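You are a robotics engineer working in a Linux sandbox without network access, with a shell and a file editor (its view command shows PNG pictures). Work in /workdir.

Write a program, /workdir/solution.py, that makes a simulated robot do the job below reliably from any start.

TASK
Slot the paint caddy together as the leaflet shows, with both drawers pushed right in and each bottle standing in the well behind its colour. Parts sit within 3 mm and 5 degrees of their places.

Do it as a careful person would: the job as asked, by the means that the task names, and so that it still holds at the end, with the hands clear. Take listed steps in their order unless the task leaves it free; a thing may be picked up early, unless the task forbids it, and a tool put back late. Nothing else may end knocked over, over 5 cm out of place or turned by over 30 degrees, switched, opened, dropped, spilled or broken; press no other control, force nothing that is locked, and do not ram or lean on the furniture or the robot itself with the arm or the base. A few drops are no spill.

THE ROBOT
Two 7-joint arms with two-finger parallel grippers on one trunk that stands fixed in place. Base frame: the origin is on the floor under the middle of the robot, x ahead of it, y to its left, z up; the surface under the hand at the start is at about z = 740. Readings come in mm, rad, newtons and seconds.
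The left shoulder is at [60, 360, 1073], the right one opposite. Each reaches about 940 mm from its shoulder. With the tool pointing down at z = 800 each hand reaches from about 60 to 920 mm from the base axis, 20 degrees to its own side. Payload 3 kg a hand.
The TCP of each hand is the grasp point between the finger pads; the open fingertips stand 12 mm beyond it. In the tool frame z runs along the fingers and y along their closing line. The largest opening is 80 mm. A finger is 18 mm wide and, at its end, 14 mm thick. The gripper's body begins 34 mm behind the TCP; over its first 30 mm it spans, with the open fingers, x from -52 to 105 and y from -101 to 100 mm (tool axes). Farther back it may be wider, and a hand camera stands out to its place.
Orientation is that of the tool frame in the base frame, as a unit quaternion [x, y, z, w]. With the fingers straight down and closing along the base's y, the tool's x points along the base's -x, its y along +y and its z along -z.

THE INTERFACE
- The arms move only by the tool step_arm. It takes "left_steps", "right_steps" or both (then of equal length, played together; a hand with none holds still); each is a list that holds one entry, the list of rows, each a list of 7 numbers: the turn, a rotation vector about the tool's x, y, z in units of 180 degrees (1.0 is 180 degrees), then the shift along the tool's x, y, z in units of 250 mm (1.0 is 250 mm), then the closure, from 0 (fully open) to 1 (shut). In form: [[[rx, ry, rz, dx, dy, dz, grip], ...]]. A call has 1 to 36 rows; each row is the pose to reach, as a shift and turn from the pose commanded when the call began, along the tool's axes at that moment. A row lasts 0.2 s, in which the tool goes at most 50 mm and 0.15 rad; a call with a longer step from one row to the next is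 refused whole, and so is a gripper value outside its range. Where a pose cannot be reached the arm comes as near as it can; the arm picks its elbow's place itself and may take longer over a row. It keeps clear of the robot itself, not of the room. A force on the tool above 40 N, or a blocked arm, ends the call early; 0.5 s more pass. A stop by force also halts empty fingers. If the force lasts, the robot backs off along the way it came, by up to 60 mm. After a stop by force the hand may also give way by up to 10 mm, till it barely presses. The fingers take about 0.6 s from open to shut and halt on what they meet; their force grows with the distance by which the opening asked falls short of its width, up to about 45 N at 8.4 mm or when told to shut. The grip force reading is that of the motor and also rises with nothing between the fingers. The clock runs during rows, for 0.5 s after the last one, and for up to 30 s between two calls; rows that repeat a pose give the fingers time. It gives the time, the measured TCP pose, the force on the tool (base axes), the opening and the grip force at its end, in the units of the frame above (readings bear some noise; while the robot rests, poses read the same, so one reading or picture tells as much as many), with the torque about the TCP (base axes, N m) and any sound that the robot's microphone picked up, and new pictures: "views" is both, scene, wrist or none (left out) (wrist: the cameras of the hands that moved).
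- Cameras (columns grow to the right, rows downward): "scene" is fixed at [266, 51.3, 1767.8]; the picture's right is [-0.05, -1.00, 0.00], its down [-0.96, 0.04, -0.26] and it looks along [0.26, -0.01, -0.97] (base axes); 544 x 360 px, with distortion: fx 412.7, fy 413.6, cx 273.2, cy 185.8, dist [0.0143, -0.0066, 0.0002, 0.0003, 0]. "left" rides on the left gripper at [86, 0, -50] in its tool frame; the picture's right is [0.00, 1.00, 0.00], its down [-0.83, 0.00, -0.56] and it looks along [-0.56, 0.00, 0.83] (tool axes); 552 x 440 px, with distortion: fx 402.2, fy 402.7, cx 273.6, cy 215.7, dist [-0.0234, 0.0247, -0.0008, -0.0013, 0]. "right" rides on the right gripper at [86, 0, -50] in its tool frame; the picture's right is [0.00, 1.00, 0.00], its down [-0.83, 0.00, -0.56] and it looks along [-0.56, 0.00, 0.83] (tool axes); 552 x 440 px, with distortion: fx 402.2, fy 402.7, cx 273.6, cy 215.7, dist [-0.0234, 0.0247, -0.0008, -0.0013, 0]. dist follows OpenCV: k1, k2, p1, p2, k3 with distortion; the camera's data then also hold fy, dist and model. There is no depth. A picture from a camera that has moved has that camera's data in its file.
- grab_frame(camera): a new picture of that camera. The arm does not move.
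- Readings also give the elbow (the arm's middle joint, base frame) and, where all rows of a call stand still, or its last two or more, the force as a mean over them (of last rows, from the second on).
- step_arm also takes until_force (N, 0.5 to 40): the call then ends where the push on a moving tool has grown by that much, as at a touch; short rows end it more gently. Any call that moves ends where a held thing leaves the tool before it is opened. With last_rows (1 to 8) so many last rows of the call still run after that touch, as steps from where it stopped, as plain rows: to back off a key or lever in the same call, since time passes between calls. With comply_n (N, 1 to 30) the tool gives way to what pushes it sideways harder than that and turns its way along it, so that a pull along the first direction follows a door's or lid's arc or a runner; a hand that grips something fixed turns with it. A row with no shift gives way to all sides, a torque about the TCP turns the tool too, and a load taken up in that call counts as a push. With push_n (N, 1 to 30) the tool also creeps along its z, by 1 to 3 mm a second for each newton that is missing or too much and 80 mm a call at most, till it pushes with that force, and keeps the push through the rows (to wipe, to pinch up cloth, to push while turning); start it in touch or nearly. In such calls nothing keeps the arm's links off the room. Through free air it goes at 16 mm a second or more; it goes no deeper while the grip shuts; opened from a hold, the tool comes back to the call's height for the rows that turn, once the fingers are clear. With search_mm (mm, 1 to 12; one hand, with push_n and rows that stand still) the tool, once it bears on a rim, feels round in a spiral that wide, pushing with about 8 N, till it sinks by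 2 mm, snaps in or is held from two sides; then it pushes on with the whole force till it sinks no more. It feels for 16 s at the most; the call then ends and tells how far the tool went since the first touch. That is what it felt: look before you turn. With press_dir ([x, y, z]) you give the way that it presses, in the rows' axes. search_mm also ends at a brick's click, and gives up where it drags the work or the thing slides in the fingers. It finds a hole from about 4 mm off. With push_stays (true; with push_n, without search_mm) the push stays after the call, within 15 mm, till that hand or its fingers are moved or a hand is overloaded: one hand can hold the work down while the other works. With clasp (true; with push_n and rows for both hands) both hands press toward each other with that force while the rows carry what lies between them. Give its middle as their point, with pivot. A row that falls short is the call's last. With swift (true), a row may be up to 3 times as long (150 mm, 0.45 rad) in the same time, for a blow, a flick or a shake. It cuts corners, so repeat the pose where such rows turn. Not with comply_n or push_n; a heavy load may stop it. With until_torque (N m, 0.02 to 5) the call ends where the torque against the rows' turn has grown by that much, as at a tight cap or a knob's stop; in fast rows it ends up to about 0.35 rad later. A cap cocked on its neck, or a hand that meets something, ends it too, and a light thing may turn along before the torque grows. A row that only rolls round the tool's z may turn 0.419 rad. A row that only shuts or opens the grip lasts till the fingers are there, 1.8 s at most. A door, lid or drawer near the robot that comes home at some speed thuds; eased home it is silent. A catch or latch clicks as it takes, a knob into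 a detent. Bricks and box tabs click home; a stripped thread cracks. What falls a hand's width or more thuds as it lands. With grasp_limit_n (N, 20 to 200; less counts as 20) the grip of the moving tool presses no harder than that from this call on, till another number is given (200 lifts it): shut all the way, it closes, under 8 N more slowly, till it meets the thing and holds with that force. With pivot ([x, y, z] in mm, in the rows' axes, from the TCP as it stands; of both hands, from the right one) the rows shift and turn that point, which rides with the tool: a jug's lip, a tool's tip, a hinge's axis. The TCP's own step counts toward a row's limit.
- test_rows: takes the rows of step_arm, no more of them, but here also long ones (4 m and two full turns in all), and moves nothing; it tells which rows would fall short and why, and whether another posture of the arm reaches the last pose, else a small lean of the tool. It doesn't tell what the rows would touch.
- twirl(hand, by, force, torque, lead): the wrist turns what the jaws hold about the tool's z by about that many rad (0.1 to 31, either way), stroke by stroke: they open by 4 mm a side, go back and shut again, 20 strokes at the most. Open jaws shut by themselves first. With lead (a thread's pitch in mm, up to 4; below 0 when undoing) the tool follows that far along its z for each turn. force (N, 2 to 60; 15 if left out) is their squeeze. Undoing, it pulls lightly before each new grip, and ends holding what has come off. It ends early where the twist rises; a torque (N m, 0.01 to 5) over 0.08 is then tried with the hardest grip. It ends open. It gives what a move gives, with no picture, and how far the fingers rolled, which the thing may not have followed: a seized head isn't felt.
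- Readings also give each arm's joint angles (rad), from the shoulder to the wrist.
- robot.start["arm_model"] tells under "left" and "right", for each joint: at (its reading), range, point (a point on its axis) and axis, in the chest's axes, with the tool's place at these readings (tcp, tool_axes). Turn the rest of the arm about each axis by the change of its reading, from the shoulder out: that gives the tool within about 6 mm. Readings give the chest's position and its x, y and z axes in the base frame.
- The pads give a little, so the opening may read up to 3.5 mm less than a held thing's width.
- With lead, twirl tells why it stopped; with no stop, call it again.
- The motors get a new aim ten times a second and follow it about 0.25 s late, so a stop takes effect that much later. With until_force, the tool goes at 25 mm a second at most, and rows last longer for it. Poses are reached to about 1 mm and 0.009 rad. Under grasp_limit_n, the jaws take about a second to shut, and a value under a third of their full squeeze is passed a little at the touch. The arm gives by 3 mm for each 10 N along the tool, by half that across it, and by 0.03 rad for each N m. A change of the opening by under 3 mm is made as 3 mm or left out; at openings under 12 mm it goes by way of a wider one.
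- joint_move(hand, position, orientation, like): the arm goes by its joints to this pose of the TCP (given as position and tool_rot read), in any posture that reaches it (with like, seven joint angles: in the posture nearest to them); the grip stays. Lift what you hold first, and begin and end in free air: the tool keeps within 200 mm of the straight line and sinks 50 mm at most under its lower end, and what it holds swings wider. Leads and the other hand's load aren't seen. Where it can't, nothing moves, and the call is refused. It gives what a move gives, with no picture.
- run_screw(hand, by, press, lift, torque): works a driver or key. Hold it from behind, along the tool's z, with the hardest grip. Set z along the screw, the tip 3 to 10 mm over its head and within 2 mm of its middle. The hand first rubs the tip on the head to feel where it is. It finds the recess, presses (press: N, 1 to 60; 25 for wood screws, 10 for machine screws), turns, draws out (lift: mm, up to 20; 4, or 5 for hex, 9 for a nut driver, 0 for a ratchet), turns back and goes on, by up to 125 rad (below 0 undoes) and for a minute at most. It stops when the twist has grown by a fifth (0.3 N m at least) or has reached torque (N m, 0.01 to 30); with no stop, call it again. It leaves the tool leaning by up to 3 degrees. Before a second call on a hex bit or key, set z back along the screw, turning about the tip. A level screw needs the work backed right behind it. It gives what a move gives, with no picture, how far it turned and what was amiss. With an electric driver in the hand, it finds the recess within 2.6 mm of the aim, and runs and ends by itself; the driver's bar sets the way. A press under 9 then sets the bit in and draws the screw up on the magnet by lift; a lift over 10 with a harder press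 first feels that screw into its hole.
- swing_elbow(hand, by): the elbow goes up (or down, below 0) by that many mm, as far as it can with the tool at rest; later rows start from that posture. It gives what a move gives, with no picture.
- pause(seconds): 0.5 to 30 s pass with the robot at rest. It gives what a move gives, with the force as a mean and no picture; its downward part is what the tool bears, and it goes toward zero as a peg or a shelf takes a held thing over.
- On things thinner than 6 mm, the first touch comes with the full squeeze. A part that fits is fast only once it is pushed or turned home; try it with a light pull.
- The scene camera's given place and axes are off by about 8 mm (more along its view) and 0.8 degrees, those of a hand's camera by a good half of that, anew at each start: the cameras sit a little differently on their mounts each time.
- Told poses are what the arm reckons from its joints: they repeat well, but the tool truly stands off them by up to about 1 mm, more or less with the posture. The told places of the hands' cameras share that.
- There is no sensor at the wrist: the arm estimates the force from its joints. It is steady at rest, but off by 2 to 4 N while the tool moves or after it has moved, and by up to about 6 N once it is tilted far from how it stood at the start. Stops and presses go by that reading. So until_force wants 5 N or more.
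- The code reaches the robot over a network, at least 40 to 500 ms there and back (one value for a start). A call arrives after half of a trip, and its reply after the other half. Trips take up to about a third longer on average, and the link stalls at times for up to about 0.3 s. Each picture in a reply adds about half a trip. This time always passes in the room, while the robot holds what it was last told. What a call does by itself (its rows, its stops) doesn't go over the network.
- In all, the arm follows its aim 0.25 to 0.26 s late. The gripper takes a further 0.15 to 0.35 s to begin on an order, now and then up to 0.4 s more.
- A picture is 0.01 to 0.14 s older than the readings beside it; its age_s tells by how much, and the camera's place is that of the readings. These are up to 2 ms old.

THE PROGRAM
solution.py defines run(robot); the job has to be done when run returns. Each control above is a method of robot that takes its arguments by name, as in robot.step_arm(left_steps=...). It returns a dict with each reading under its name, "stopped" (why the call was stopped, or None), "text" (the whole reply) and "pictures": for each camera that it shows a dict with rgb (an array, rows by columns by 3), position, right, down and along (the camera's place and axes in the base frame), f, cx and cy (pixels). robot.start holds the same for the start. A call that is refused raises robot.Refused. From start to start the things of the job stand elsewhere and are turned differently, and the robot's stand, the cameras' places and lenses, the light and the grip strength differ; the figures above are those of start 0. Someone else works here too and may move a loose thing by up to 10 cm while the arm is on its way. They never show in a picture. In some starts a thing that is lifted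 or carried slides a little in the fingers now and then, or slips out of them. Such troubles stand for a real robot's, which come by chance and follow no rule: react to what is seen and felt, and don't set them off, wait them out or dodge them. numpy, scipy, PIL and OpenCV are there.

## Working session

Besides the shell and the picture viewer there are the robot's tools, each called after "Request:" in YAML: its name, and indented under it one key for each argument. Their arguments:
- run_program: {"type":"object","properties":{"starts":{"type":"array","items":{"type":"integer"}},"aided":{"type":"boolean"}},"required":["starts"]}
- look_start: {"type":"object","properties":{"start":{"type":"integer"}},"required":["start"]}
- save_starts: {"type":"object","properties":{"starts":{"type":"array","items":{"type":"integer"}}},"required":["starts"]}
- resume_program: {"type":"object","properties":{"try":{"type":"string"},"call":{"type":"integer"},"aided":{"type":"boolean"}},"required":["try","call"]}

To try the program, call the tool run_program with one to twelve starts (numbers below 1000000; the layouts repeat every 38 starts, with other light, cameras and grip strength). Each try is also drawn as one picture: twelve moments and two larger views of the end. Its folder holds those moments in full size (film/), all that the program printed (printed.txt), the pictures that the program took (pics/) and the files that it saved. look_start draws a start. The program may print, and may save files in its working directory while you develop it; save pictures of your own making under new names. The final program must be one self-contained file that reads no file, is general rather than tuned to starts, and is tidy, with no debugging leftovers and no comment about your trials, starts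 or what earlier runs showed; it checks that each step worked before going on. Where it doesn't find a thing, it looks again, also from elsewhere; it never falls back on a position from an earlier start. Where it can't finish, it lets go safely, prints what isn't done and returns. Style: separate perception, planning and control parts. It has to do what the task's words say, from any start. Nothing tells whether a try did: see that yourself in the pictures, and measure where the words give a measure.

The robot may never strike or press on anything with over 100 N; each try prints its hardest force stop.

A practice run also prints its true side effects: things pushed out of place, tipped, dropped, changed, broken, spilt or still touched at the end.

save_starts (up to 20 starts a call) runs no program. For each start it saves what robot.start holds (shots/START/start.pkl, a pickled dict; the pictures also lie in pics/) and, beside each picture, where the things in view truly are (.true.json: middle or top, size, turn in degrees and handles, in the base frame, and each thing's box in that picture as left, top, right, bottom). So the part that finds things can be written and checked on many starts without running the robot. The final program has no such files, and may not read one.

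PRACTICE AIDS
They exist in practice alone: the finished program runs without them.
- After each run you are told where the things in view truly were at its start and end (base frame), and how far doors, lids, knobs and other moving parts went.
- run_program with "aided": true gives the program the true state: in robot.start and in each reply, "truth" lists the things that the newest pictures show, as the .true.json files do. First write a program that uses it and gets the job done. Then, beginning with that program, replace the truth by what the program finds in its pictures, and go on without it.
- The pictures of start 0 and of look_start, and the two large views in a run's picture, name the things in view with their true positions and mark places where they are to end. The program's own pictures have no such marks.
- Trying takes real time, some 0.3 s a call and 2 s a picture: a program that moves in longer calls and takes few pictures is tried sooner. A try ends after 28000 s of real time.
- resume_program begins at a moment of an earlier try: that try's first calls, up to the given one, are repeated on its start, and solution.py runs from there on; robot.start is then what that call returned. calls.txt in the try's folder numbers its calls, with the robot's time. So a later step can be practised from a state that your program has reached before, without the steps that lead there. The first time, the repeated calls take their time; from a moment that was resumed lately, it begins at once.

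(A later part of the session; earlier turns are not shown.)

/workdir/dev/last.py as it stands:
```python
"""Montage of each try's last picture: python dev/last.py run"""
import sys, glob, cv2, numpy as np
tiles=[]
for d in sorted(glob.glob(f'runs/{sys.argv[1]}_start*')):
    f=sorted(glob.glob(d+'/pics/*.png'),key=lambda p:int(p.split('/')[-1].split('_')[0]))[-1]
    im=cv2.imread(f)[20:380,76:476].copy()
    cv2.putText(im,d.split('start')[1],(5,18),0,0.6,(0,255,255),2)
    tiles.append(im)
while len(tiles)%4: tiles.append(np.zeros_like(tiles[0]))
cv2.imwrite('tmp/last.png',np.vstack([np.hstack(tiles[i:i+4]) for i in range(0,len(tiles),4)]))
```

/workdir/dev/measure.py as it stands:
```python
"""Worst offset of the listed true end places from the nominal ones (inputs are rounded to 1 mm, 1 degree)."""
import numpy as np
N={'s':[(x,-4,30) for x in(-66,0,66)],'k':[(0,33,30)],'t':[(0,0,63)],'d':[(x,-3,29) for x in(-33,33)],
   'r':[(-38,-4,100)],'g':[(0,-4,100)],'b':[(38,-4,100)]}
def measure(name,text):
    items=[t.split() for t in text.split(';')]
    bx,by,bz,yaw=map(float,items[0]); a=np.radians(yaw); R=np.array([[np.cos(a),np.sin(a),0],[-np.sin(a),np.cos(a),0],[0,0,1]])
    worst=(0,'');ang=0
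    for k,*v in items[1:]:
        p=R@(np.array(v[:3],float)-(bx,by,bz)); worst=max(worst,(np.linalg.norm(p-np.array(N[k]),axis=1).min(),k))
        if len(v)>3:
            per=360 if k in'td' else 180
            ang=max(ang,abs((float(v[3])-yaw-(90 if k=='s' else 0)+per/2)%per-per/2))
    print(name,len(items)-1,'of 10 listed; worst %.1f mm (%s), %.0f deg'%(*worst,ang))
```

Request:
run_program:
  starts: [500036,500037,500038,500039,500040,500041,500042,500043,500044,500045,500046,500047]

```text
start 500036: the program ran to its end; ended at 750 s after 348 calls; force stops 0; side effects: none; picture: runs/054_start500036/film.png
truly, at the start (base frame, mm): slotted caddy base middle [755.0, -87.0, 748.0], turned -14.0 degrees; short upright panel middle [536.0, 126.0, 778.0], turned -70.0 degrees; short upright panel middle [575.0, 140.0, 778.0], turned -70.0 degrees; short upright panel middle [615.0, 155.0, 778.0], turned -70.0 degrees; long back panel middle [654.0, 169.0, 778.0], turned -70.0 degrees; caddy top middle [421.0, -228.0, 751.0], turned 94.0 degrees; small caddy drawer middle [771.0, -284.0, 761.0], turned 134.0 degrees; small caddy drawer middle [607.0, -263.0, 761.0], turned -86.0 degrees; sealed red wash middle [740.0, 42.0, 779.0], turned -138.0 degrees; sealed green wash middle [572.0, -70.0, 779.0], turned 103.0 degrees; sealed blue wash middle [936.0, -320.0, 779.0], turned 152.0 degrees; panel holder middle [595.0, 147.0, 748.0], turned -70.0 degrees; clamp bar middle [730.0, 375.0, 745.0], turned -87.0 degrees; pink mould half middle [630.0, 410.0, 749.0], turned -97.0 degrees; sealed casting stone tub middle [1000.0, 255.0, 813.0], turned -98.0 degrees; paint caddy leaflet middle [966.0, -67.0, 873.0], turned -93.0 degrees
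truly, at the end (base frame, mm): slotted caddy base middle [663.0, -38.0, 748.0], turned -74.0 degrees; short upright panel middle [660.0, -39.0, 778.0], turned -164.0 degrees; short upright panel middle [642.0, 24.0, 778.0], turned 16.0 degrees; short upright panel middle [678.0, -102.0, 778.0], turned -164.0 degrees; long back panel middle [696.0, -28.0, 778.0], turned -74.0 degrees; caddy top middle [664.0, -38.0, 812.0], turned -74.0 degrees; small caddy drawer middle [670.0, -70.0, 777.0], turned -74.0 degrees; small caddy drawer middle [651.0, -7.0, 777.0], turned -74.0 degrees; sealed red wash middle [650.0, -3.0, 849.0], turned -50.0 degrees; sealed green wash middle [661.0, -39.0, 849.0], turned 30.0 degrees; sealed blue wash middle [671.0, -75.0, 849.0], turned 96.0 degrees; pink mould half middle [630.0, 410.0, 749.0], turned -97.0 degrees; model barrel middle [525.0, -715.0, 752.0], turned -90.0 degrees; mould clamp base middle [675.0, 590.0, 774.0], turned -90.0 degrees
The caddy is put together.

start 500037: the program ran to its end; ended at 612 s after 308 calls; force stops 0; side effects: none; picture: runs/054_start500037/film.png
truly, at the start (base frame, mm): slotted caddy base middle [735.0, -76.0, 748.0], turned -92.0 degrees; short upright panel middle [673.0, 137.0, 778.0], turned -58.0 degrees; short upright panel middle [708.0, 160.0, 778.0], turned -58.0 degrees; short upright panel middle [744.0, 182.0, 778.0], turned -58.0 degrees; long back panel middle [779.0, 205.0, 778.0], turned -58.0 degrees; caddy top middle [820.0, -302.0, 751.0], turned -93.0 degrees; small caddy drawer middle [711.0, -210.0, 761.0], turned 71.0 degrees; small caddy drawer middle [722.0, -385.0, 761.0], turned 87.0 degrees; sealed red wash middle [834.0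, -148.0, 779.0], turned 16.0 degrees; sealed green wash middle [706.0, -307.0, 779.0], turned 129.0 degrees; sealed blue wash middle [572.0, -54.0, 779.0], turned 145.0 degrees; pink mould half middle [680.0, 410.0, 749.0], turned -97.0 degrees; panel holder middle [726.0, 171.0, 748.0], turned -58.0 degrees; clamp bar middle [780.0, 375.0, 745.0], turned -87.0 degrees
truly, at the end (base frame, mm): slotted caddy base middle [524.0, 123.0, 748.0], turned -59.0 degrees; short upright panel middle [521.0, 121.0, 778.0], turned 31.0 degrees; short upright panel middle [487.0, 177.0, 778.0], turned 31.0 degrees; short upright panel middle [555.0, 64.0, 778.0], turned -149.0 degrees; long back panel middle [553.0, 140.0, 778.0], turned -59.0 degrees; caddy top middle [525.0, 123.0, 812.0], turned -59.0 degrees; small caddy drawer middle [539.0, 93.0, 777.0], turned -59.0 degrees; small caddy drawer middle [505.0, 149.0, 777.0], turned -59.0 degrees; sealed red wash middle [502.0, 155.0, 849.0], turned -46.0 degrees; sealed green wash middle [522.0, 122.0, 849.0], turned -109.0 degrees; sealed blue wash middle [542.0, 88.0, 849.0], turned 65.0 degrees; pink mould half middle [680.0, 410.0, 749.0], turned -97.0 degrees; model barrel middle [575.0, -715.0, 752.0], turned -90.0 degrees
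The caddy is put together.

start 500038: the program ran to its end; ended at 524 s after 286 calls; force stops 0; side effects: none; picture: runs/054_start500038/film.png
truly, at the start (base frame, mm): slotted caddy base middle [568.0, -42.0, 748.0], turned -13.0 degrees; short upright panel middle [503.0, 208.0, 778.0], turned -106.0 degrees; short upright panel middle [543.0, 196.0, 778.0], turned -106.0 degrees; short upright panel middle [583.0, 185.0, 778.0], turned -106.0 degrees; long back panel middle [624.0, 173.0, 778.0], turned -106.0 degrees; caddy top middle [768.0, -244.0, 751.0], turned -93.0 degrees; small caddy drawer middle [504.0, -183.0, 761.0], turned -67.0 degrees; small caddy drawer middle [627.0, -272.0, 761.0], turned 36.0 degrees; sealed red wash middle [779.0, 17.0, 779.0], turned -64.0 degrees; sealed green wash middle [703.0, 200.0, 779.0], turned -87.0 degrees; sealed blue wash middle [643.0, 65.0, 779.0], turned -166.0 degrees; panel holder middle [563.0, 190.0, 748.0], turned -106.0 degrees; clamp bar middle [680.0, 425.0, 745.0], turned -87.0 degrees; pink mould half middle [580.0, 460.0, 749.0], turned -97.0 degrees; sealed casting stone tub middle [950.0, 305.0, 813.0], turned -98.0 degrees
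truly, at the end (base frame, mm): slotted caddy base middle [524.0, 1.0, 748.0], turned -88.0 degrees; short upright panel middle [520.0, 1.0, 778.0], turned -178.0 degrees; short upright panel middle [518.0, 67.0, 778.0], turned 2.0 degrees; short upright panel middle [522.0, -65.0, 778.0], turned 2.0 degrees; long back panel middle [558.0, 2.0, 778.0], turned -88.0 degrees; caddy top middle [525.0, 1.0, 812.0], turned -88.0 degrees; small caddy drawer middle [522.0, -32.0, 777.0], turned -88.0 degrees; small caddy drawer middle [520.0, 34.0, 777.0], turned -88.0 degrees; sealed red wash middle [519.0, 38.0, 848.0], turned -121.0 degrees; sealed green wash middle [520.0, 0.0, 848.0], turned -171.0 degrees; sealed blue wash middle [522.0, -37.0, 848.0], turned 107.0 degrees; pink mould half middle [580.0, 460.0, 749.0], turned -97.0 degrees; model barrel middle [475.0, -665.0, 752.0], turned -90.0 degrees; figurine middle [565.0, -655.0, 753.0], turned -75.0 degrees; clamp bar middle [680.0, 425.0, 745.0], turned -87.0 degrees; brown box left front ear middle [464.0, -764.0, 741.0], turned to -0.0 degrees (shut 90.0, open 0.0)
truly, parts that move: brown box left front ear turns from 90 (shut) to 0 (open) degrees: -0 at the start, -0 to -0 on the way, -0 at the end
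The caddy is put together.

start 500039: the program ran to its end; ended at 626 s after 347 calls; force stops 0; side effects: none; picture: runs/054_start500039/film.png
truly, at the start (base frame, mm): slotted caddy base middle [774.0, -47.0, 748.0], turned -66.0 degrees; short upright panel middle [717.0, 137.0, 778.0], turned -72.0 degrees; short upright panel middle [757.0, 150.0, 778.0], turned -72.0 degrees; short upright panel middle [797.0, 163.0, 778.0], turned -72.0 degrees; long back panel middle [837.0, 175.0, 778.0], turned -72.0 degrees; caddy top middle [891.0, -233.0, 751.0], turned -76.0 degrees; small caddy drawer middle [651.0, -201.0, 761.0], turned -78.0 degrees; small caddy drawer middle [718.0, -328.0, 761.0], turned -11.0 degrees; sealed red wash middle [654.0, -39.0, 779.0], turned 97.0 degrees; sealed green wash middle [616.0, -133.0, 779.0], turned 9.0 degrees; sealed blue wash middle [629.0, 14.0, 779.0], turned 87.0 degrees; panel holder middle [777.0, 156.0, 748.0], turned -72.0 degrees
truly, at the end (base frame, mm): slotted caddy base middle [666.0, -23.0, 748.0], turned -118.0 degrees; short upright panel middle [632.0, -80.0, 778.0], turned -28.0 degrees; long back panel middle [696.0, -39.0, 778.0], turned -118.0 degrees; caddy top middle [667.0, -23.0, 811.0], turned -118.0 degrees; sealed red wash middle [681.0, 13.0, 848.0], turned 89.0 degrees; sealed green wash middle [664.0, -21.0, 848.0], turned 11.0 degrees; sealed blue wash middle [646.0, -56.0, 848.0], turned -31.0 degrees; model barrel middle [625.0, -665.0, 752.0], turned -90.0 degrees
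The caddy is put together.

start 500040: the program ran to its end; ended at 501 s after 284 calls; force stops 0; side effects: none; picture: runs/054_start500040/film.png
truly, at the start (base frame, mm): slotted caddy base middle [677.0, 24.0, 748.0], turned 178.0 degrees; short upright panel middle [557.0, 251.0, 778.0], turned -98.0 degrees; short upright panel middle [598.0, 245.0, 778.0], turned -98.0 degrees; short upright panel middle [640.0, 239.0, 778.0], turned -98.0 degrees; long back panel middle [681.0, 232.0, 778.0], turned -98.0 degrees; caddy top middle [776.0, -206.0, 751.0], turned -71.0 degrees; small caddy drawer middle [638.0, -136.0, 761.0], turned 39.0 degrees; small caddy drawer middle [564.0, -258.0, 761.0], turned -87.0 degrees; sealed red wash middle [736.0, -54.0, 779.0], turned -151.0 degrees; sealed green wash middle [716.0, 109.0, 779.0], turned 159.0 degrees; sealed blue wash middle [539.0, -37.0, 779.0], turned 116.0 degrees; panel holder middle [619.0, 242.0, 748.0], turned -98.0 degrees; pink mould half middle [630.0, 510.0, 749.0], turned -97.0 degrees; clamp bar middle [730.0, 475.0, 745.0], turned -87.0 degrees; sealed casting stone tub middle [1000.0, 355.0, 813.0], turned -98.0 degrees
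truly, at the end (base frame, mm): slotted caddy base middle [484.0, 80.0, 748.0], turned -76.0 degrees; short upright panel middle [464.0, 143.0, 778.0], turned 14.0 degrees; short upright panel middle [496.0, 16.0, 778.0], turned 14.0 degrees; long back panel middle [516.0, 89.0, 778.0], turned -76.0 degrees; caddy top middle [484.0, 81.0, 811.0], turned -76.0 degrees; small caddy drawer middle [473.0, 112.0, 777.0], turned -76.0 degrees; small caddy drawer middle [489.0, 48.0, 777.0], turned -76.0 degrees; sealed red wash middle [471.0, 117.0, 848.0], turned -47.0 degrees; sealed green wash middle [481.0, 79.0, 848.0], turned 85.0 degrees; sealed blue wash middle [490.0, 43.0, 848.0], turned -20.0 degrees; model barrel middle [525.0, -615.0, 752.0], turned -90.0 degrees; figurine middle [615.0, -605.0, 753.0], turned -75.0 degrees; brown box left front ear middle [514.0, -715.0, 741.0], turned to -0.0 degrees (shut 90.0, open 0.0)
truly, parts that move: brown box left front ear turns from 90 (shut) to 0 (open) degrees: -0 at the start, -0 to -0 on the way, -0 at the end
The caddy is put together.

start 500041: the program ran to its end; ended at 570 s after 320 calls; force stops 0; side effects: none; picture: runs/054_start500041/film.png
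truly, at the start (base frame, mm): slotted caddy base middle [741.0, -104.0, 748.0], turned -79.0 degrees; short upright panel middle [496.0, 96.0, 778.0], turned -79.0 degrees; short upright panel middle [538.0, 103.0, 778.0], turned -79.0 degrees; short upright panel middle [579.0, 111.0, 778.0], turned -79.0 degrees; long back panel middle [620.0, 119.0, 778.0], turned -79.0 degrees; caddy top middle [725.0, -293.0, 751.0], turned 92.0 degrees; small caddy drawer middle [479.0, -255.0, 761.0], turned -72.0 degrees; small caddy drawer middle [588.0, -321.0, 761.0], turned 90.0 degrees; sealed red wash middle [464.0, -161.0, 779.0], turned 142.0 degrees; sealed green wash middle [537.0, -79.0, 779.0], turned -20.0 degrees; sealed blue wash middle [553.0, -209.0, 779.0], turned 148.0 degrees; panel holder middle [558.0, 107.0, 748.0], turned -79.0 degrees; clamp bar middle [680.0, 325.0, 745.0], turned -87.0 degrees; pink mould half middle [580.0, 360.0, 749.0], turned -97.0 degrees; sealed casting stone tub middle [950.0, 205.0, 813.0], turned -98.0 degrees; paint caddy leaflet middle [922.0, -169.0, 873.0], turned -92.0 degrees
truly, at the end (base frame, mm): slotted caddy base middle [663.0, -100.0, 748.0], turned -89.0 degrees; short upright panel middle [660.0, -100.0, 778.0], turned -178.0 degrees; short upright panel middle [658.0, -34.0, 778.0], turned 1.0 degrees; short upright panel middle [661.0, -166.0, 778.0], turned -178.0 degrees; long back panel middle [697.0, -99.0, 778.0], turned -89.0 degrees; caddy top middle [664.0, -100.0, 812.0], turned -89.0 degrees; small caddy drawer middle [661.0, -133.0, 777.0], turned -89.0 degrees; small caddy drawer middle [659.0, -67.0, 777.0], turned -88.0 degrees; sealed red wash middle [659.0, -61.0, 848.0], turned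 -128.0 degrees; sealed green wash middle [660.0, -100.0, 848.0], turned 68.0 degrees; sealed blue wash middle [661.0, -139.0, 848.0], turned 87.0 degrees; pink mould half middle [580.0, 360.0, 749.0], turned -97.0 degrees; mould clamp base middle [625.0, 540.0, 774.0], turned -90.0 degrees; model barrel middle [475.0, -765.0, 752.0], turned -90.0 degrees
The caddy is put together.

start 500042: the program ran to its end; ended at 478 s after 286 calls; force stops 0; side effects: none; picture: runs/054_start500042/film.png
truly, at the start (base frame, mm): slotted caddy base middle [506.0, 57.0, 748.0], turned -8.0 degrees; short upright panel middle [533.0, 224.0, 778.0], turned -55.0 degrees; short upright panel middle [567.0, 248.0, 778.0], turned -55.0 degrees; short upright panel middle [602.0, 272.0, 778.0], turned -55.0 degrees; long back panel middle [636.0, 296.0, 778.0], turned -55.0 degrees; caddy top middle [711.0, -199.0, 751.0], turned -86.0 degrees; small caddy drawer middle [451.0, -110.0, 761.0], turned 26.0 degrees; small caddy drawer middle [578.0, -227.0, 761.0], turned -92.0 degrees; sealed red wash middle [663.0, 25.0, 779.0], turned -91.0 degrees; sealed green wash middle [718.0, -76.0, 779.0], turned 150.0 degrees; sealed blue wash middle [622.0, -53.0, 779.0], turned -6.0 degrees; panel holder middle [585.0, 260.0, 748.0], turned -55.0 degrees; pink mould half middle [580.0, 510.0, 749.0], turned -97.0 degrees; clamp bar middle [680.0, 475.0, 745.0], turned -87.0 degrees
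truly, at the end (base frame, mm): slotted caddy base middle [507.0, 61.0, 748.0], turned -72.0 degrees; short upright panel middle [504.0, 60.0, 778.0], turned -162.0 degrees; short upright panel middle [483.0, 123.0, 778.0], turned 18.0 degrees; short upright panel middle [524.0, -3.0, 778.0], turned 18.0 degrees; long back panel middle [539.0, 72.0, 778.0], turned -72.0 degrees; caddy top middle [508.0, 62.0, 812.0], turned -72.0 degrees; small caddy drawer middle [494.0, 91.0, 777.0], turned -72.0 degrees; small caddy drawer middle [514.0, 29.0, 777.0], turned -72.0 degrees; sealed red wash middle [492.0, 96.0, 848.0], turned -157.0 degrees; sealed green wash middle [504.0, 61.0, 848.0], turned -99.0 degrees; sealed blue wash middle [516.0, 24.0, 848.0], turned -136.0 degrees; model barrel middle [475.0, -615.0, 752.0], turned -90.0 degrees; pink mould half middle [580.0, 510.0, 749.0], turned -97.0 degrees; figurine middle [565.0, -605.0, 753.0], turned -75.0 degrees; brown box left front ear middle [464.0, -714.0, 741.0], turned to -0.0 degrees (shut 90.0, open 0.0); model altar middle [655.0, -610.0, 750.0], turned -99.0 degrees
truly, parts that move: brown box left front ear turns from 90 (shut) to 0 (open) degrees: -0 at the start, -0 to -0 on the way, -0 at the end; brown box left side turns from 90 (shut) to 0 (open) degrees: -0 at the start, -0 to -0 on the way, -0 at the end
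The caddy is put together.

start 500043: the program ran to its end; ended at 766 s after 408 calls; force stops 0; side effects: none; picture: runs/054_start500043/film.png
truly, at the start (base frame, mm): slotted caddy base middle [729.0, 25.0, 748.0], turned 8.0 degrees; short upright panel middle [636.0, 175.0, 778.0], turned -72.0 degrees; short upright panel middle [676.0, 188.0, 778.0], turned -72.0 degrees; short upright panel middle [716.0, 201.0, 778.0], turned -72.0 degrees; long back panel middle [756.0, 213.0, 778.0], turned -72.0 degrees; caddy top middle [828.0, -244.0, 751.0], turned 99.0 degrees; small caddy drawer middle [597.0, -176.0, 761.0], turned 149.0 degrees; small caddy drawer middle [701.0, -322.0, 761.0], turned -96.0 degrees; sealed red wash middle [728.0, -110.0, 779.0], turned 106.0 degrees; sealed green wash middle [894.0, -89.0, 779.0], turned 70.0 degrees; sealed blue wash middle [875.0, 100.0, 779.0], turned -25.0 degrees; pink mould half middle [680.0, 460.0, 749.0], turned -97.0 degrees; panel holder middle [696.0, 194.0, 748.0], turned -72.0 degrees; clamp bar middle [780.0, 425.0, 745.0], turned -87.0 degrees
truly, at the end (base frame, mm): short upright panel middle [655.0, 44.0, 778.0], turned -13.0 degrees; long back panel middle [676.0, -29.0, 778.0], turned -103.0 degrees; caddy top middle [644.0, -21.0, 812.0], turned -103.0 degrees; sealed red wash middle [649.0, 17.0, 849.0], turned -146.0 degrees; sealed green wash middle [641.0, -21.0, 849.0], turned 160.0 degrees; sealed blue wash middle [633.0, -57.0, 849.0], turned -113.0 degrees; model barrel middle [575.0, -665.0, 752.0], turned -90.0 degrees
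truly, parts that move: brown box left side turns from 90 (shut) to 0 (open) degrees: -0 at the start, -0 to -0 on the way, -0 at the end
top: the top has been moved
green bottle: the green bottle has slipped out of the fingers
green bottle: the red bottle has slipped out of the fingers
The caddy is put together.

start 500044: the program ran to its end; ended at 506 s after 288 calls; force stops 0; side effects: none; picture: runs/054_start500044/film.png
truly, at the start (base frame, mm): slotted caddy base middle [622.0, -8.0, 748.0], turned -94.0 degrees; short upright panel middle [558.0, 254.0, 778.0], turned -101.0 degrees; short upright panel middle [599.0, 246.0, 778.0], turned -101.0 degrees; short upright panel middle [640.0, 238.0, 778.0], turned -101.0 degrees; long back panel middle [681.0, 230.0, 778.0], turned -101.0 degrees; caddy top middle [831.0, -188.0, 751.0], turned -43.0 degrees; small caddy drawer middle [665.0, -151.0, 761.0], turned -80.0 degrees; small caddy drawer middle [612.0, -252.0, 761.0], turned -94.0 degrees; sealed red wash middle [874.0, 111.0, 779.0], turned 15.0 degrees; sealed green wash middle [761.0, 73.0, 779.0], turned 126.0 degrees; sealed blue wash middle [772.0, -11.0, 779.0], turned -40.0 degrees; panel holder middle [620.0, 242.0, 748.0], turned -101.0 degrees; pink mould half middle [680.0, 510.0, 749.0], turned -97.0 degrees; clamp bar middle [780.0, 475.0, 745.0], turned -87.0 degrees
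truly, at the end (base frame, mm): slotted caddy base middle [627.0, -8.0, 748.0], turned -93.0 degrees; short upright panel middle [623.0, -8.0, 778.0], turned -3.0 degrees; short upright panel middle [627.0, 57.0, 778.0], turned -3.0 degrees; short upright panel middle [619.0, -74.0, 778.0], turned -3.0 degrees; long back panel middle [660.0, -11.0, 778.0], turned -93.0 degrees; caddy top middle [627.0, -9.0, 811.0], turned -93.0 degrees; small caddy drawer middle [622.0, -41.0, 777.0], turned -93.0 degrees; small caddy drawer middle [626.0, 25.0, 777.0], turned -93.0 degrees; sealed red wash middle [626.0, 29.0, 848.0], turned -66.0 degrees; sealed green wash middle [624.0, -9.0, 848.0], turned -8.0 degrees; sealed blue wash middle [622.0, -47.0, 848.0], turned 77.0 degrees; model barrel middle [575.0, -615.0, 752.0], turned -90.0 degrees; pink mould half middle [680.0, 510.0, 749.0], turned -97.0 degrees; figurine middle [665.0, -605.0, 753.0], turned -75.0 degrees; brown box left front ear middle [564.0, -714.0, 741.0], turned to -0.0 degrees (shut 90.0, open 0.0)
truly, parts that move: brown box left side turns from 90 (shut) to 0 (open) degrees: -0 at the start, -0 to -0 on the way, -0 at the end; brown box left front ear turns from 90 (shut) to 0 (open) degrees: -0 at the start, -0 to -0 on the way, -0 at the end
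The caddy is put together.

start 500045: the program ran to its end; ended at 629 s after 318 calls; force stops 0; side effects: none; picture: runs/054_start500045/film.png
truly, at the start (base frame, mm): slotted caddy base middle [478.0, -174.0, 748.0], turned -94.0 degrees; short upright panel middle [611.0, 247.0, 778.0], turned -95.0 degrees; short upright panel middle [652.0, 243.0, 778.0], turned -95.0 degrees; short upright panel middle [694.0, 239.0, 778.0], turned -95.0 degrees; long back panel middle [736.0, 235.0, 778.0], turned -95.0 degrees; caddy top middle [767.0, -127.0, 751.0], turned -95.0 degrees; small caddy drawer middle [606.0, -136.0, 761.0], turned -75.0 degrees; small caddy drawer middle [646.0, -236.0, 761.0], turned -110.0 degrees; sealed red wash middle [774.0, 2.0, 779.0], turned -134.0 degrees; sealed green wash middle [716.0, 10.0, 779.0], turned 163.0 degrees; sealed blue wash middle [673.0, 66.0, 779.0], turned 16.0 degrees; panel holder middle [673.0, 241.0, 748.0], turned -95.0 degrees; clamp bar middle [730.0, 475.0, 745.0], turned -87.0 degrees
truly, at the end (base frame, mm): slotted caddy base middle [506.0, -81.0, 748.0], turned -106.0 degrees; short upright panel middle [502.0, -80.0, 778.0], turned -15.0 degrees; short upright panel middle [520.0, -17.0, 778.0], turned -16.0 degrees; short upright panel middle [484.0, -144.0, 778.0], turned -15.0 degrees; long back panel middle [538.0, -91.0, 778.0], turned -106.0 degrees; caddy top middle [506.0, -82.0, 812.0], turned -106.0 degrees; small caddy drawer middle [494.0, -112.0, 777.0], turned -106.0 degrees; small caddy drawer middle [512.0, -49.0, 777.0], turned -106.0 degrees; sealed red wash middle [513.0, -45.0, 848.0], turned 153.0 degrees; sealed green wash middle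 [503.0, -82.0, 848.0], turned -115.0 degrees; sealed blue wash middle [493.0, -118.0, 848.0], turned 103.0 degrees; model barrel middle [525.0, -615.0, 752.0], turned -90.0 degrees; pink mould half middle [630.0, 510.0, 749.0], turned -97.0 degrees; figurine middle [615.0, -605.0, 753.0], turned -75.0 degrees; brown box left front ear middle [514.0, -714.0, 741.0], turned to -0.0 degrees (shut 90.0, open 0.0)
truly, parts that move: brown box left front ear turns from 90 (shut) to 0 (open) degrees: -0 at the start, -0 to -0 on the way, -0 at the end
second drawer: the drawer has slipped out of the fingers
The caddy is put together.

start 500046: the program ran to its end; ended at 594 s after 331 calls; force stops 0; side effects: none; picture: runs/054_start500046/film.png
truly, at the start (base frame, mm): slotted caddy base middle [539.0, 87.0, 748.0], turned 10.0 degrees; short upright panel middle [516.0, 244.0, 778.0], turned -86.0 degrees; short upright panel middle [558.0, 247.0, 778.0], turned -86.0 degrees; short upright panel middle [600.0, 250.0, 778.0], turned -86.0 degrees; long back panel middle [642.0, 253.0, 778.0], turned -86.0 degrees; caddy top middle [723.0, -49.0, 751.0], turned 146.0 degrees; small caddy drawer middle [565.0, -71.0, 761.0], turned -94.0 degrees; small caddy drawer middle [535.0, -175.0, 761.0], turned 82.0 degrees; sealed red wash middle [405.0, -14.0, 779.0], turned -165.0 degrees; sealed green wash middle [733.0, 125.0, 779.0], turned -13.0 degrees; sealed blue wash middle [739.0, 226.0, 779.0], turned -129.0 degrees; panel holder middle [579.0, 249.0, 748.0], turned -86.0 degrees; clamp bar middle [680.0, 525.0, 745.0], turned -87.0 degrees; pink mould half middle [580.0, 560.0, 749.0], turned -97.0 degrees
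truly, at the end (base frame, mm): slotted caddy base middle [424.0, 102.0, 748.0], turned -89.0 degrees; short upright panel middle [419.0, 168.0, 778.0], turned 1.0 degrees; short upright panel middle [422.0, 36.0, 778.0], turned -179.0 degrees; long back panel middle [458.0, 103.0, 778.0], turned -89.0 degrees; caddy top middle [425.0, 102.0, 812.0], turned -89.0 degrees; sealed red wash middle [421.0, 139.0, 848.0], turned -167.0 degrees; sealed green wash middle [421.0, 101.0, 848.0], turned -100.0 degrees; sealed blue wash middle [422.0, 63.0, 848.0], turned 80.0 degrees; model barrel middle [475.0, -565.0, 752.0], turned -90.0 degrees; figurine middle [565.0, -555.0, 753.0], turned -75.0 degrees; pink mould half middle [580.0, 560.0, 749.0], turned -97.0 degrees; brown box left front ear middle [464.0, -665.0, 741.0], turned to -0.0 degrees (shut 90.0, open 0.0); brown box left side middle [551.0, -664.0, 741.0], turned to -0.0 degrees (shut 90.0, open 0.0); model altar middle [655.0, -560.0, 750.0], turned -99.0 degrees; clamp bar middle [680.0, 525.0, 745.0], turned -87.0 degrees; panel holder middle [579.0, 249.0, 748.0], turned -86.0 degrees
truly, parts that move: brown box left front ear turns from 90 (shut) to 0 (open) degrees: -0 at the start, -0 to -0 on the way, -0 at the end; brown box left side turns from 90 (shut) to 0 (open) degrees: -0 at the start, -0 to -0 on the way, -0 at the end
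third short panel: the short panel has slipped out of the fingers
The caddy is put together.

start 500047: the program ran to its end; ended at 553 s after 314 calls; force stops 0; side effects: none; picture: runs/054_start500047/film.png
truly, at the start (base frame, mm): slotted caddy base middle [634.0, -100.0, 748.0], turned -127.0 degrees; short upright panel middle [608.0, 110.0, 778.0], turned -83.0 degrees; short upright panel middle [649.0, 115.0, 778.0], turned -83.0 degrees; short upright panel middle [691.0, 120.0, 778.0], turned -83.0 degrees; long back panel middle [733.0, 125.0, 778.0], turned -83.0 degrees; caddy top middle [756.0, -434.0, 751.0], turned -47.0 degrees; small caddy drawer middle [472.0, -178.0, 761.0], turned -105.0 degrees; small caddy drawer middle [451.0, -340.0, 761.0], turned -129.0 degrees; sealed red wash middle [617.0, -301.0, 779.0], turned -61.0 degrees; sealed green wash middle [673.0, -308.0, 779.0], turned 155.0 degrees; sealed blue wash middle [455.0, -1.0, 779.0], turned 20.0 degrees; panel holder middle [670.0, 118.0, 748.0], turned -83.0 degrees; pink mould half middle [580.0, 360.0, 749.0], turned -97.0 degrees; clamp bar middle [680.0, 325.0, 745.0], turned -87.0 degrees
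truly, at the end (base frame, mm): slotted caddy base middle [664.0, -99.0, 748.0], turned -91.0 degrees; short upright panel middle [661.0, -99.0, 778.0], turned -1.0 degrees; short upright panel middle [662.0, -33.0, 778.0], turned -1.0 degrees; short upright panel middle [659.0, -165.0, 778.0], turned 179.0 degrees; long back panel middle [698.0, -100.0, 778.0], turned -91.0 degrees; caddy top middle [665.0, -99.0, 812.0], turned -91.0 degrees; small caddy drawer middle [662.0, -66.0, 777.0], turned -91.0 degrees; small caddy drawer middle [661.0, -132.0, 777.0], turned -91.0 degrees; sealed green wash middle [661.0, -99.0, 848.0], turned -146.0 degrees; sealed blue wash middle [661.0, -137.0, 848.0], turned -27.0 degrees; pink mould half middle [580.0, 360.0, 749.0], turned -97.0 degrees; model barrel middle [475.0, -765.0, 752.0], turned -90.0 degrees; blue mould half middle [580.0, 710.0, 749.0], turned -85.0 degrees
The caddy is put together.
```

```bash
cd /workdir && python dev/last.py 054 && cd dev && python - <<'E'
from measure import measure
measure('36','663 -38 748 -74; s 660 -39 778 -164; s 642 24 778 16; s 678 -102 778 -164; k 696 -28 778 -74; t 664 -38 812 -74; d 670 -70 777 -74; d 651 -7 777 -74; r 650 -3 849; g 661 -39 849; b 671 -75 849')
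measure('37','524 123 748 -59; s 521 121 778 31; s 487 177 778 31; s 555 64 778 -149; k 553 140 778 -59; t 525 123 812 -59; d 539 93 777 -59; d 505 149 777 -59; r 502 155 849; g 522 122 849; b 542 88 849')
measure('38','524 1 748 -88; s 520 1 778 -178; s 518 67 778 2; s 522 -65 778 2; k 558 2 778 -88; t 525 1 812 -88; d 522 -32 777 -88; d 520 34 777 -88; r 519 38 848; g 520 0 848; b 522 -37 848')
measure('39','666 -23 748 -118; s 632 -80 778 -28; k 696 -39 778 -118; t 667 -23 811 -118; r 681 13 848; g 664 -21 848; b 646 -56 848')
measure('40','484 80 748 -76; s 464 143 778 14; s 496 16 778 14; k 516 89 778 -76; t 484 81 811 -76; d 473 112 777 -76; d 489 48 777 -76; r 471 117 848; g 481 79 848; b 490 43 848')
measure('41','663 -100 748 -89; s 660 -100 778 -178; s 658 -34 778 1; s 661 -166 778 -178; k 697 -99 778 -89; t 664 -100 812 -89; d 661 -133 777 -89; d 659 -67 777 -88; r 659 -61 848; g 660 -100 848; b 661 -139 848')
measure('42','507 61 748 -72; s 504 60 778 -162; s 483 123 778 18; s 524 -3 778 18; k 539 72 778 -72; t 508 62 812 -72; d 494 91 777 -72; d 514 29 777 -72; r 492 96 848; g 504 61 848; b 516 24 848')
measure('43 (frame from top)','643.3 -21 748 -103; s 655 44 778 -13; k 676 -29 778 -103; t 644 -21 812 -103; r 649 17 849; g 641 -21 849; b 633 -57 849')
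measure('44','627 -8 748 -93; s 623 -8 778 -3; s 627 57 778 -3; s 619 -74 778 -3; k 660 -11 778 -93; t 627 -9 811 -93; d 622 -41 777 -93; d 626 25 777 -93; r 626 29 848; g 624 -9 848; b 622 -47 848')
measure('45','506 -81 748 -106; s 502 -80 778 -15; s 520 -17 778 -16; s 484 -144 778 -15; k 538 -91 778 -106; t 506 -82 812 -106; d 494 -112 777 -106; d 512 -49 777 -106; r 513 -45 848; g 503 -82 848; b 493 -118 848')
measure('46','424 102 748 -89; s 419 168 778 1; s 422 36 778 -179; k 458 103 778 -89; t 425 102 812 -89; r 421 139 848; g 421 101 848; b 422 63 848')
measure('47','664 -99 748 -91; s 661 -99 778 -1; s 662 -33 778 -1; s 659 -165 778 179; k 698 -100 778 -91; t 665 -99 812 -91; d 662 -66 777 -91; d 661 -132 777 -91; g 661 -99 848; b 661 -137 848')
E
cd ..; cat runs/053_*/printed.txt runs/054_*/printed.txt | grep -c slipped; grep -l slipped runs/053_*/printed.txt runs/054_*/printed.txt | wc -l
```

```text
36 10 of 10 listed; worst 2.1 mm (g), 0 deg
37 10 of 10 listed; worst 2.1 mm (b), 0 deg
38 10 of 10 listed; worst 1.4 mm (t), 0 deg
39 6 of 10 listed; worst 1.9 mm (b), 0 deg
40 9 of 10 listed; worst 1.1 mm (r), 0 deg
41 10 of 10 listed; worst 1.6 mm (b), 1 deg
42 10 of 10 listed; worst 1.7 mm (t), 0 deg
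43 (frame from top) 6 of 10 listed; worst 2.4 mm (b), 0 deg
44 10 of 10 listed; worst 1.6 mm (b), 0 deg
45 10 of 10 listed; worst 2.3 mm (g), 1 deg
46 7 of 10 listed; worst 1.9 mm (r), 0 deg
47 9 of 10 listed; worst 1.7 mm (b), 0 deg
9
6
```

View /workdir/tmp/last.png

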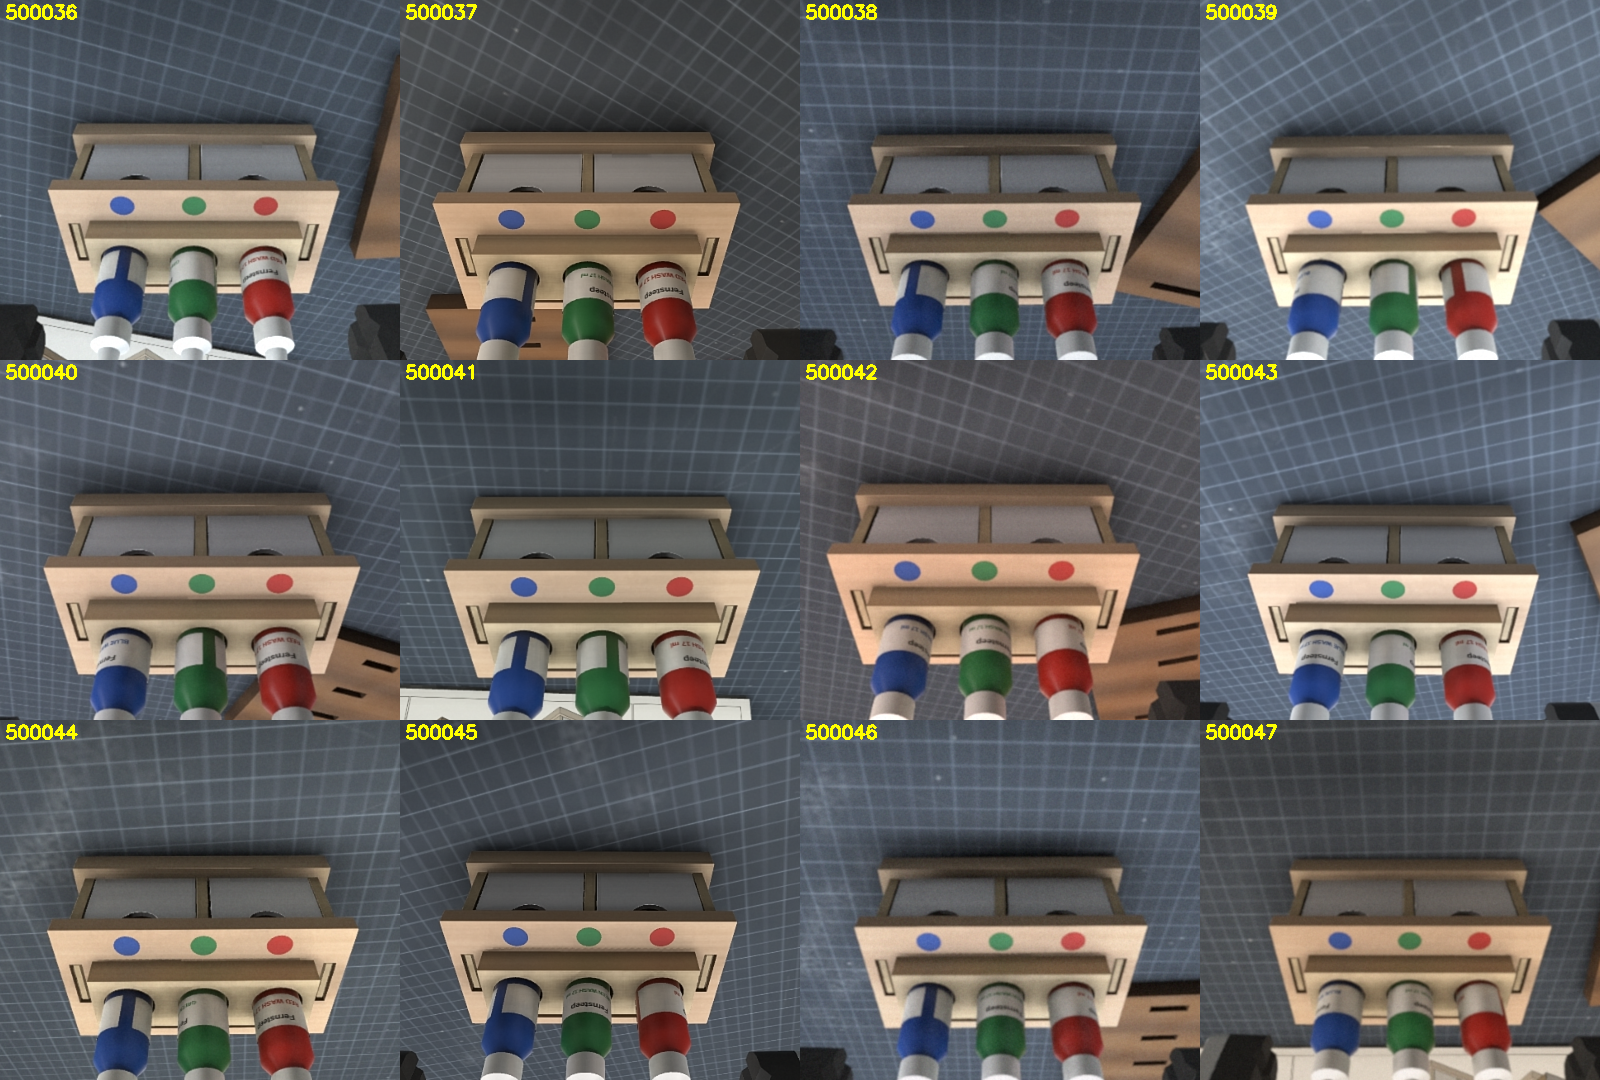

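View /workdir/runs/054_start500043/film.png

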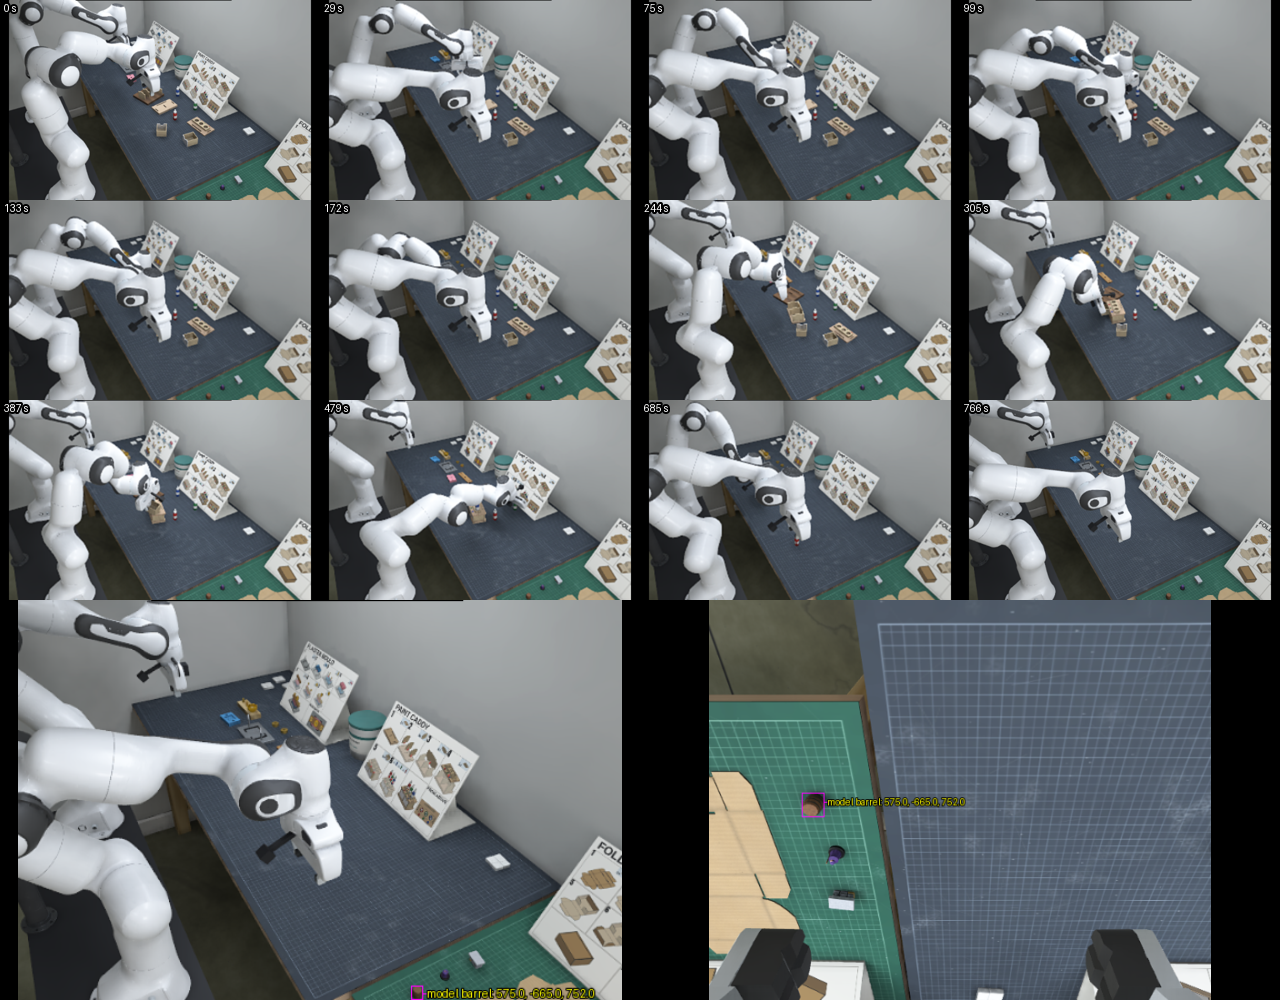

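```bash
cd /workdir && sed -n '318,408p' runs/054_start500043/calls.txt | cut -c1-130; ls runs/054_start500043/pics | tail -45 | tr '\n' ' '; cmp solution.py runs/054_start500047/solution.py && cmp solution.py runs/053_start500024/solution.py && echo identical
```

```text
318 591.6 s step_arm
319 593.0 s step_arm
320 594.4 s step_arm
321 596.6 s step_arm
322 597.5 s swing_elbow
323 601.7 s step_arm
324 604.1 s joint_move
325 604.2 s grab_frame
326 612.3 s step_arm
327 613.3 s step_arm
328 613.4 s grab_frame
329 618.8 s step_arm
330 620.8 s step_arm
331 622.0 s step_arm
332 623.4 s step_arm
333 623.5 s grab_frame
334 629.6 s step_arm
335 631.4 s joint_move
336 636.2 s step_arm
337 636.3 s grab_frame
338 637.6 s step_arm
339 642.8 s step_arm
340 642.9 s grab_frame
341 644.4 s step_arm
342 645.6 s step_arm
343 647.2 s step_arm
344 652.0 s step_arm
345 652.1 s grab_frame
346 653.5 s step_arm
347 657.8 s step_arm
348 659.5 s step_arm
349 659.6 s grab_frame
350 660.9 s step_arm
351 661.0 s grab_frame
352 664.2 s step_arm
353 665.6 s step_arm
354 667.0 s step_arm
355 669.2 s step_arm
356 673.4 s step_arm
357 673.5 s grab_frame
358 679.3 s step_arm
359 679.4 s grab_frame
360 685.0 s step_arm
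361 686.9 s step_arm
362 688.3 s step_arm
363 689.8 s step_arm
364 689.9 s grab_frame
365 691.4 s step_arm
366 696.6 s step_arm
367 696.7 s grab_frame
368 697.8 s step_arm
369 701.3 s step_arm
370 701.4 s grab_frame
371 703.1 s step_arm
372 704.3 s step_arm
373 706.0 s step_arm
374 709.4 s step_arm
375 709.5 s grab_frame
376 713.8 s step_arm
377 714.8 s step_arm
378 714.9 s grab_frame
379 716.7 s step_arm
380 718.5 s step_arm
381 719.9 s step_arm
382 720.0 s grab_frame
383 721.7 s step_arm
384 725.5 s step_arm
385 727.9 s step_arm
386 728.0 s grab_frame
387 729.2 s step_arm
388 732.6 s step_arm
389 732.7 s grab_frame
390 734.2 s step_arm
391 735.4 s step_arm
392 737.0 s step_arm
393 737.9 s swing_elbow
394 743.3 s step_arm
395 743.4 s grab_frame
396 747.9 s step_arm
397 748.9 s step_arm
398 749.0 s grab_frame
399 751.0 s step_arm
400 752.4 s step_arm
401 753.8 s step_arm
402 753.9 s grab_frame
403 755.7 s step_arm
404 757.2 s swing_elbow
405 760.4 s step_arm
406 760.5 s grab_frame
407 764.1 s step_arm
408 765.5 s joint_move
360_left.png 368_left.json 368_left.png 372_left.json 372_left.png 377_left.json 377_left.png 381_right.json 381_right.png 384_right.json 384_right.png 390_right.json 390_right.png 394_left.json 394_left.png 396_left.json 396_left.png 402_left.json 402_left.png 404_left.json 404_left.png 410_left.json 410_left.png 413_left.json 413_left.png 416_left.json 416_left.png 421_left.json 421_left.png 424_left.json 424_left.png 428_left.json 428_left.png 433_right.json 433_right.png 436_right.json 436_right.png 442_right.json 442_right.png 445_right.json 445_right.png 449_right.json 449_right.png 454_right.json 454_right.png identical
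```

```bash
cd /workdir && python - <<'E'
import glob,cv2,numpy as np
fs=sorted(glob.glob('runs/054_start500043/pics/*.png'),key=lambda p:int(p.split('/')[-1].split('_')[0]))
fs=[f for f in fs if 295<=int(f.split('/')[-1].split('_')[0])<=384][:24]
t=[]
for f in fs:
    im=cv2.resize(cv2.imread(f),(276,220),interpolation=cv2.INTER_AREA); cv2.putText(im,f.split('/')[-1][:-4],(4,14),0,0.5,(0,255,255),1); t.append(im)
while len(t)%6: t.append(np.zeros_like(t[0]))
cv2.imwrite('tmp/b.png',np.vstack([np.hstack(t[i:i+6]) for i in range(0,len(t),6)]))
E
```

```text
(no output)
```

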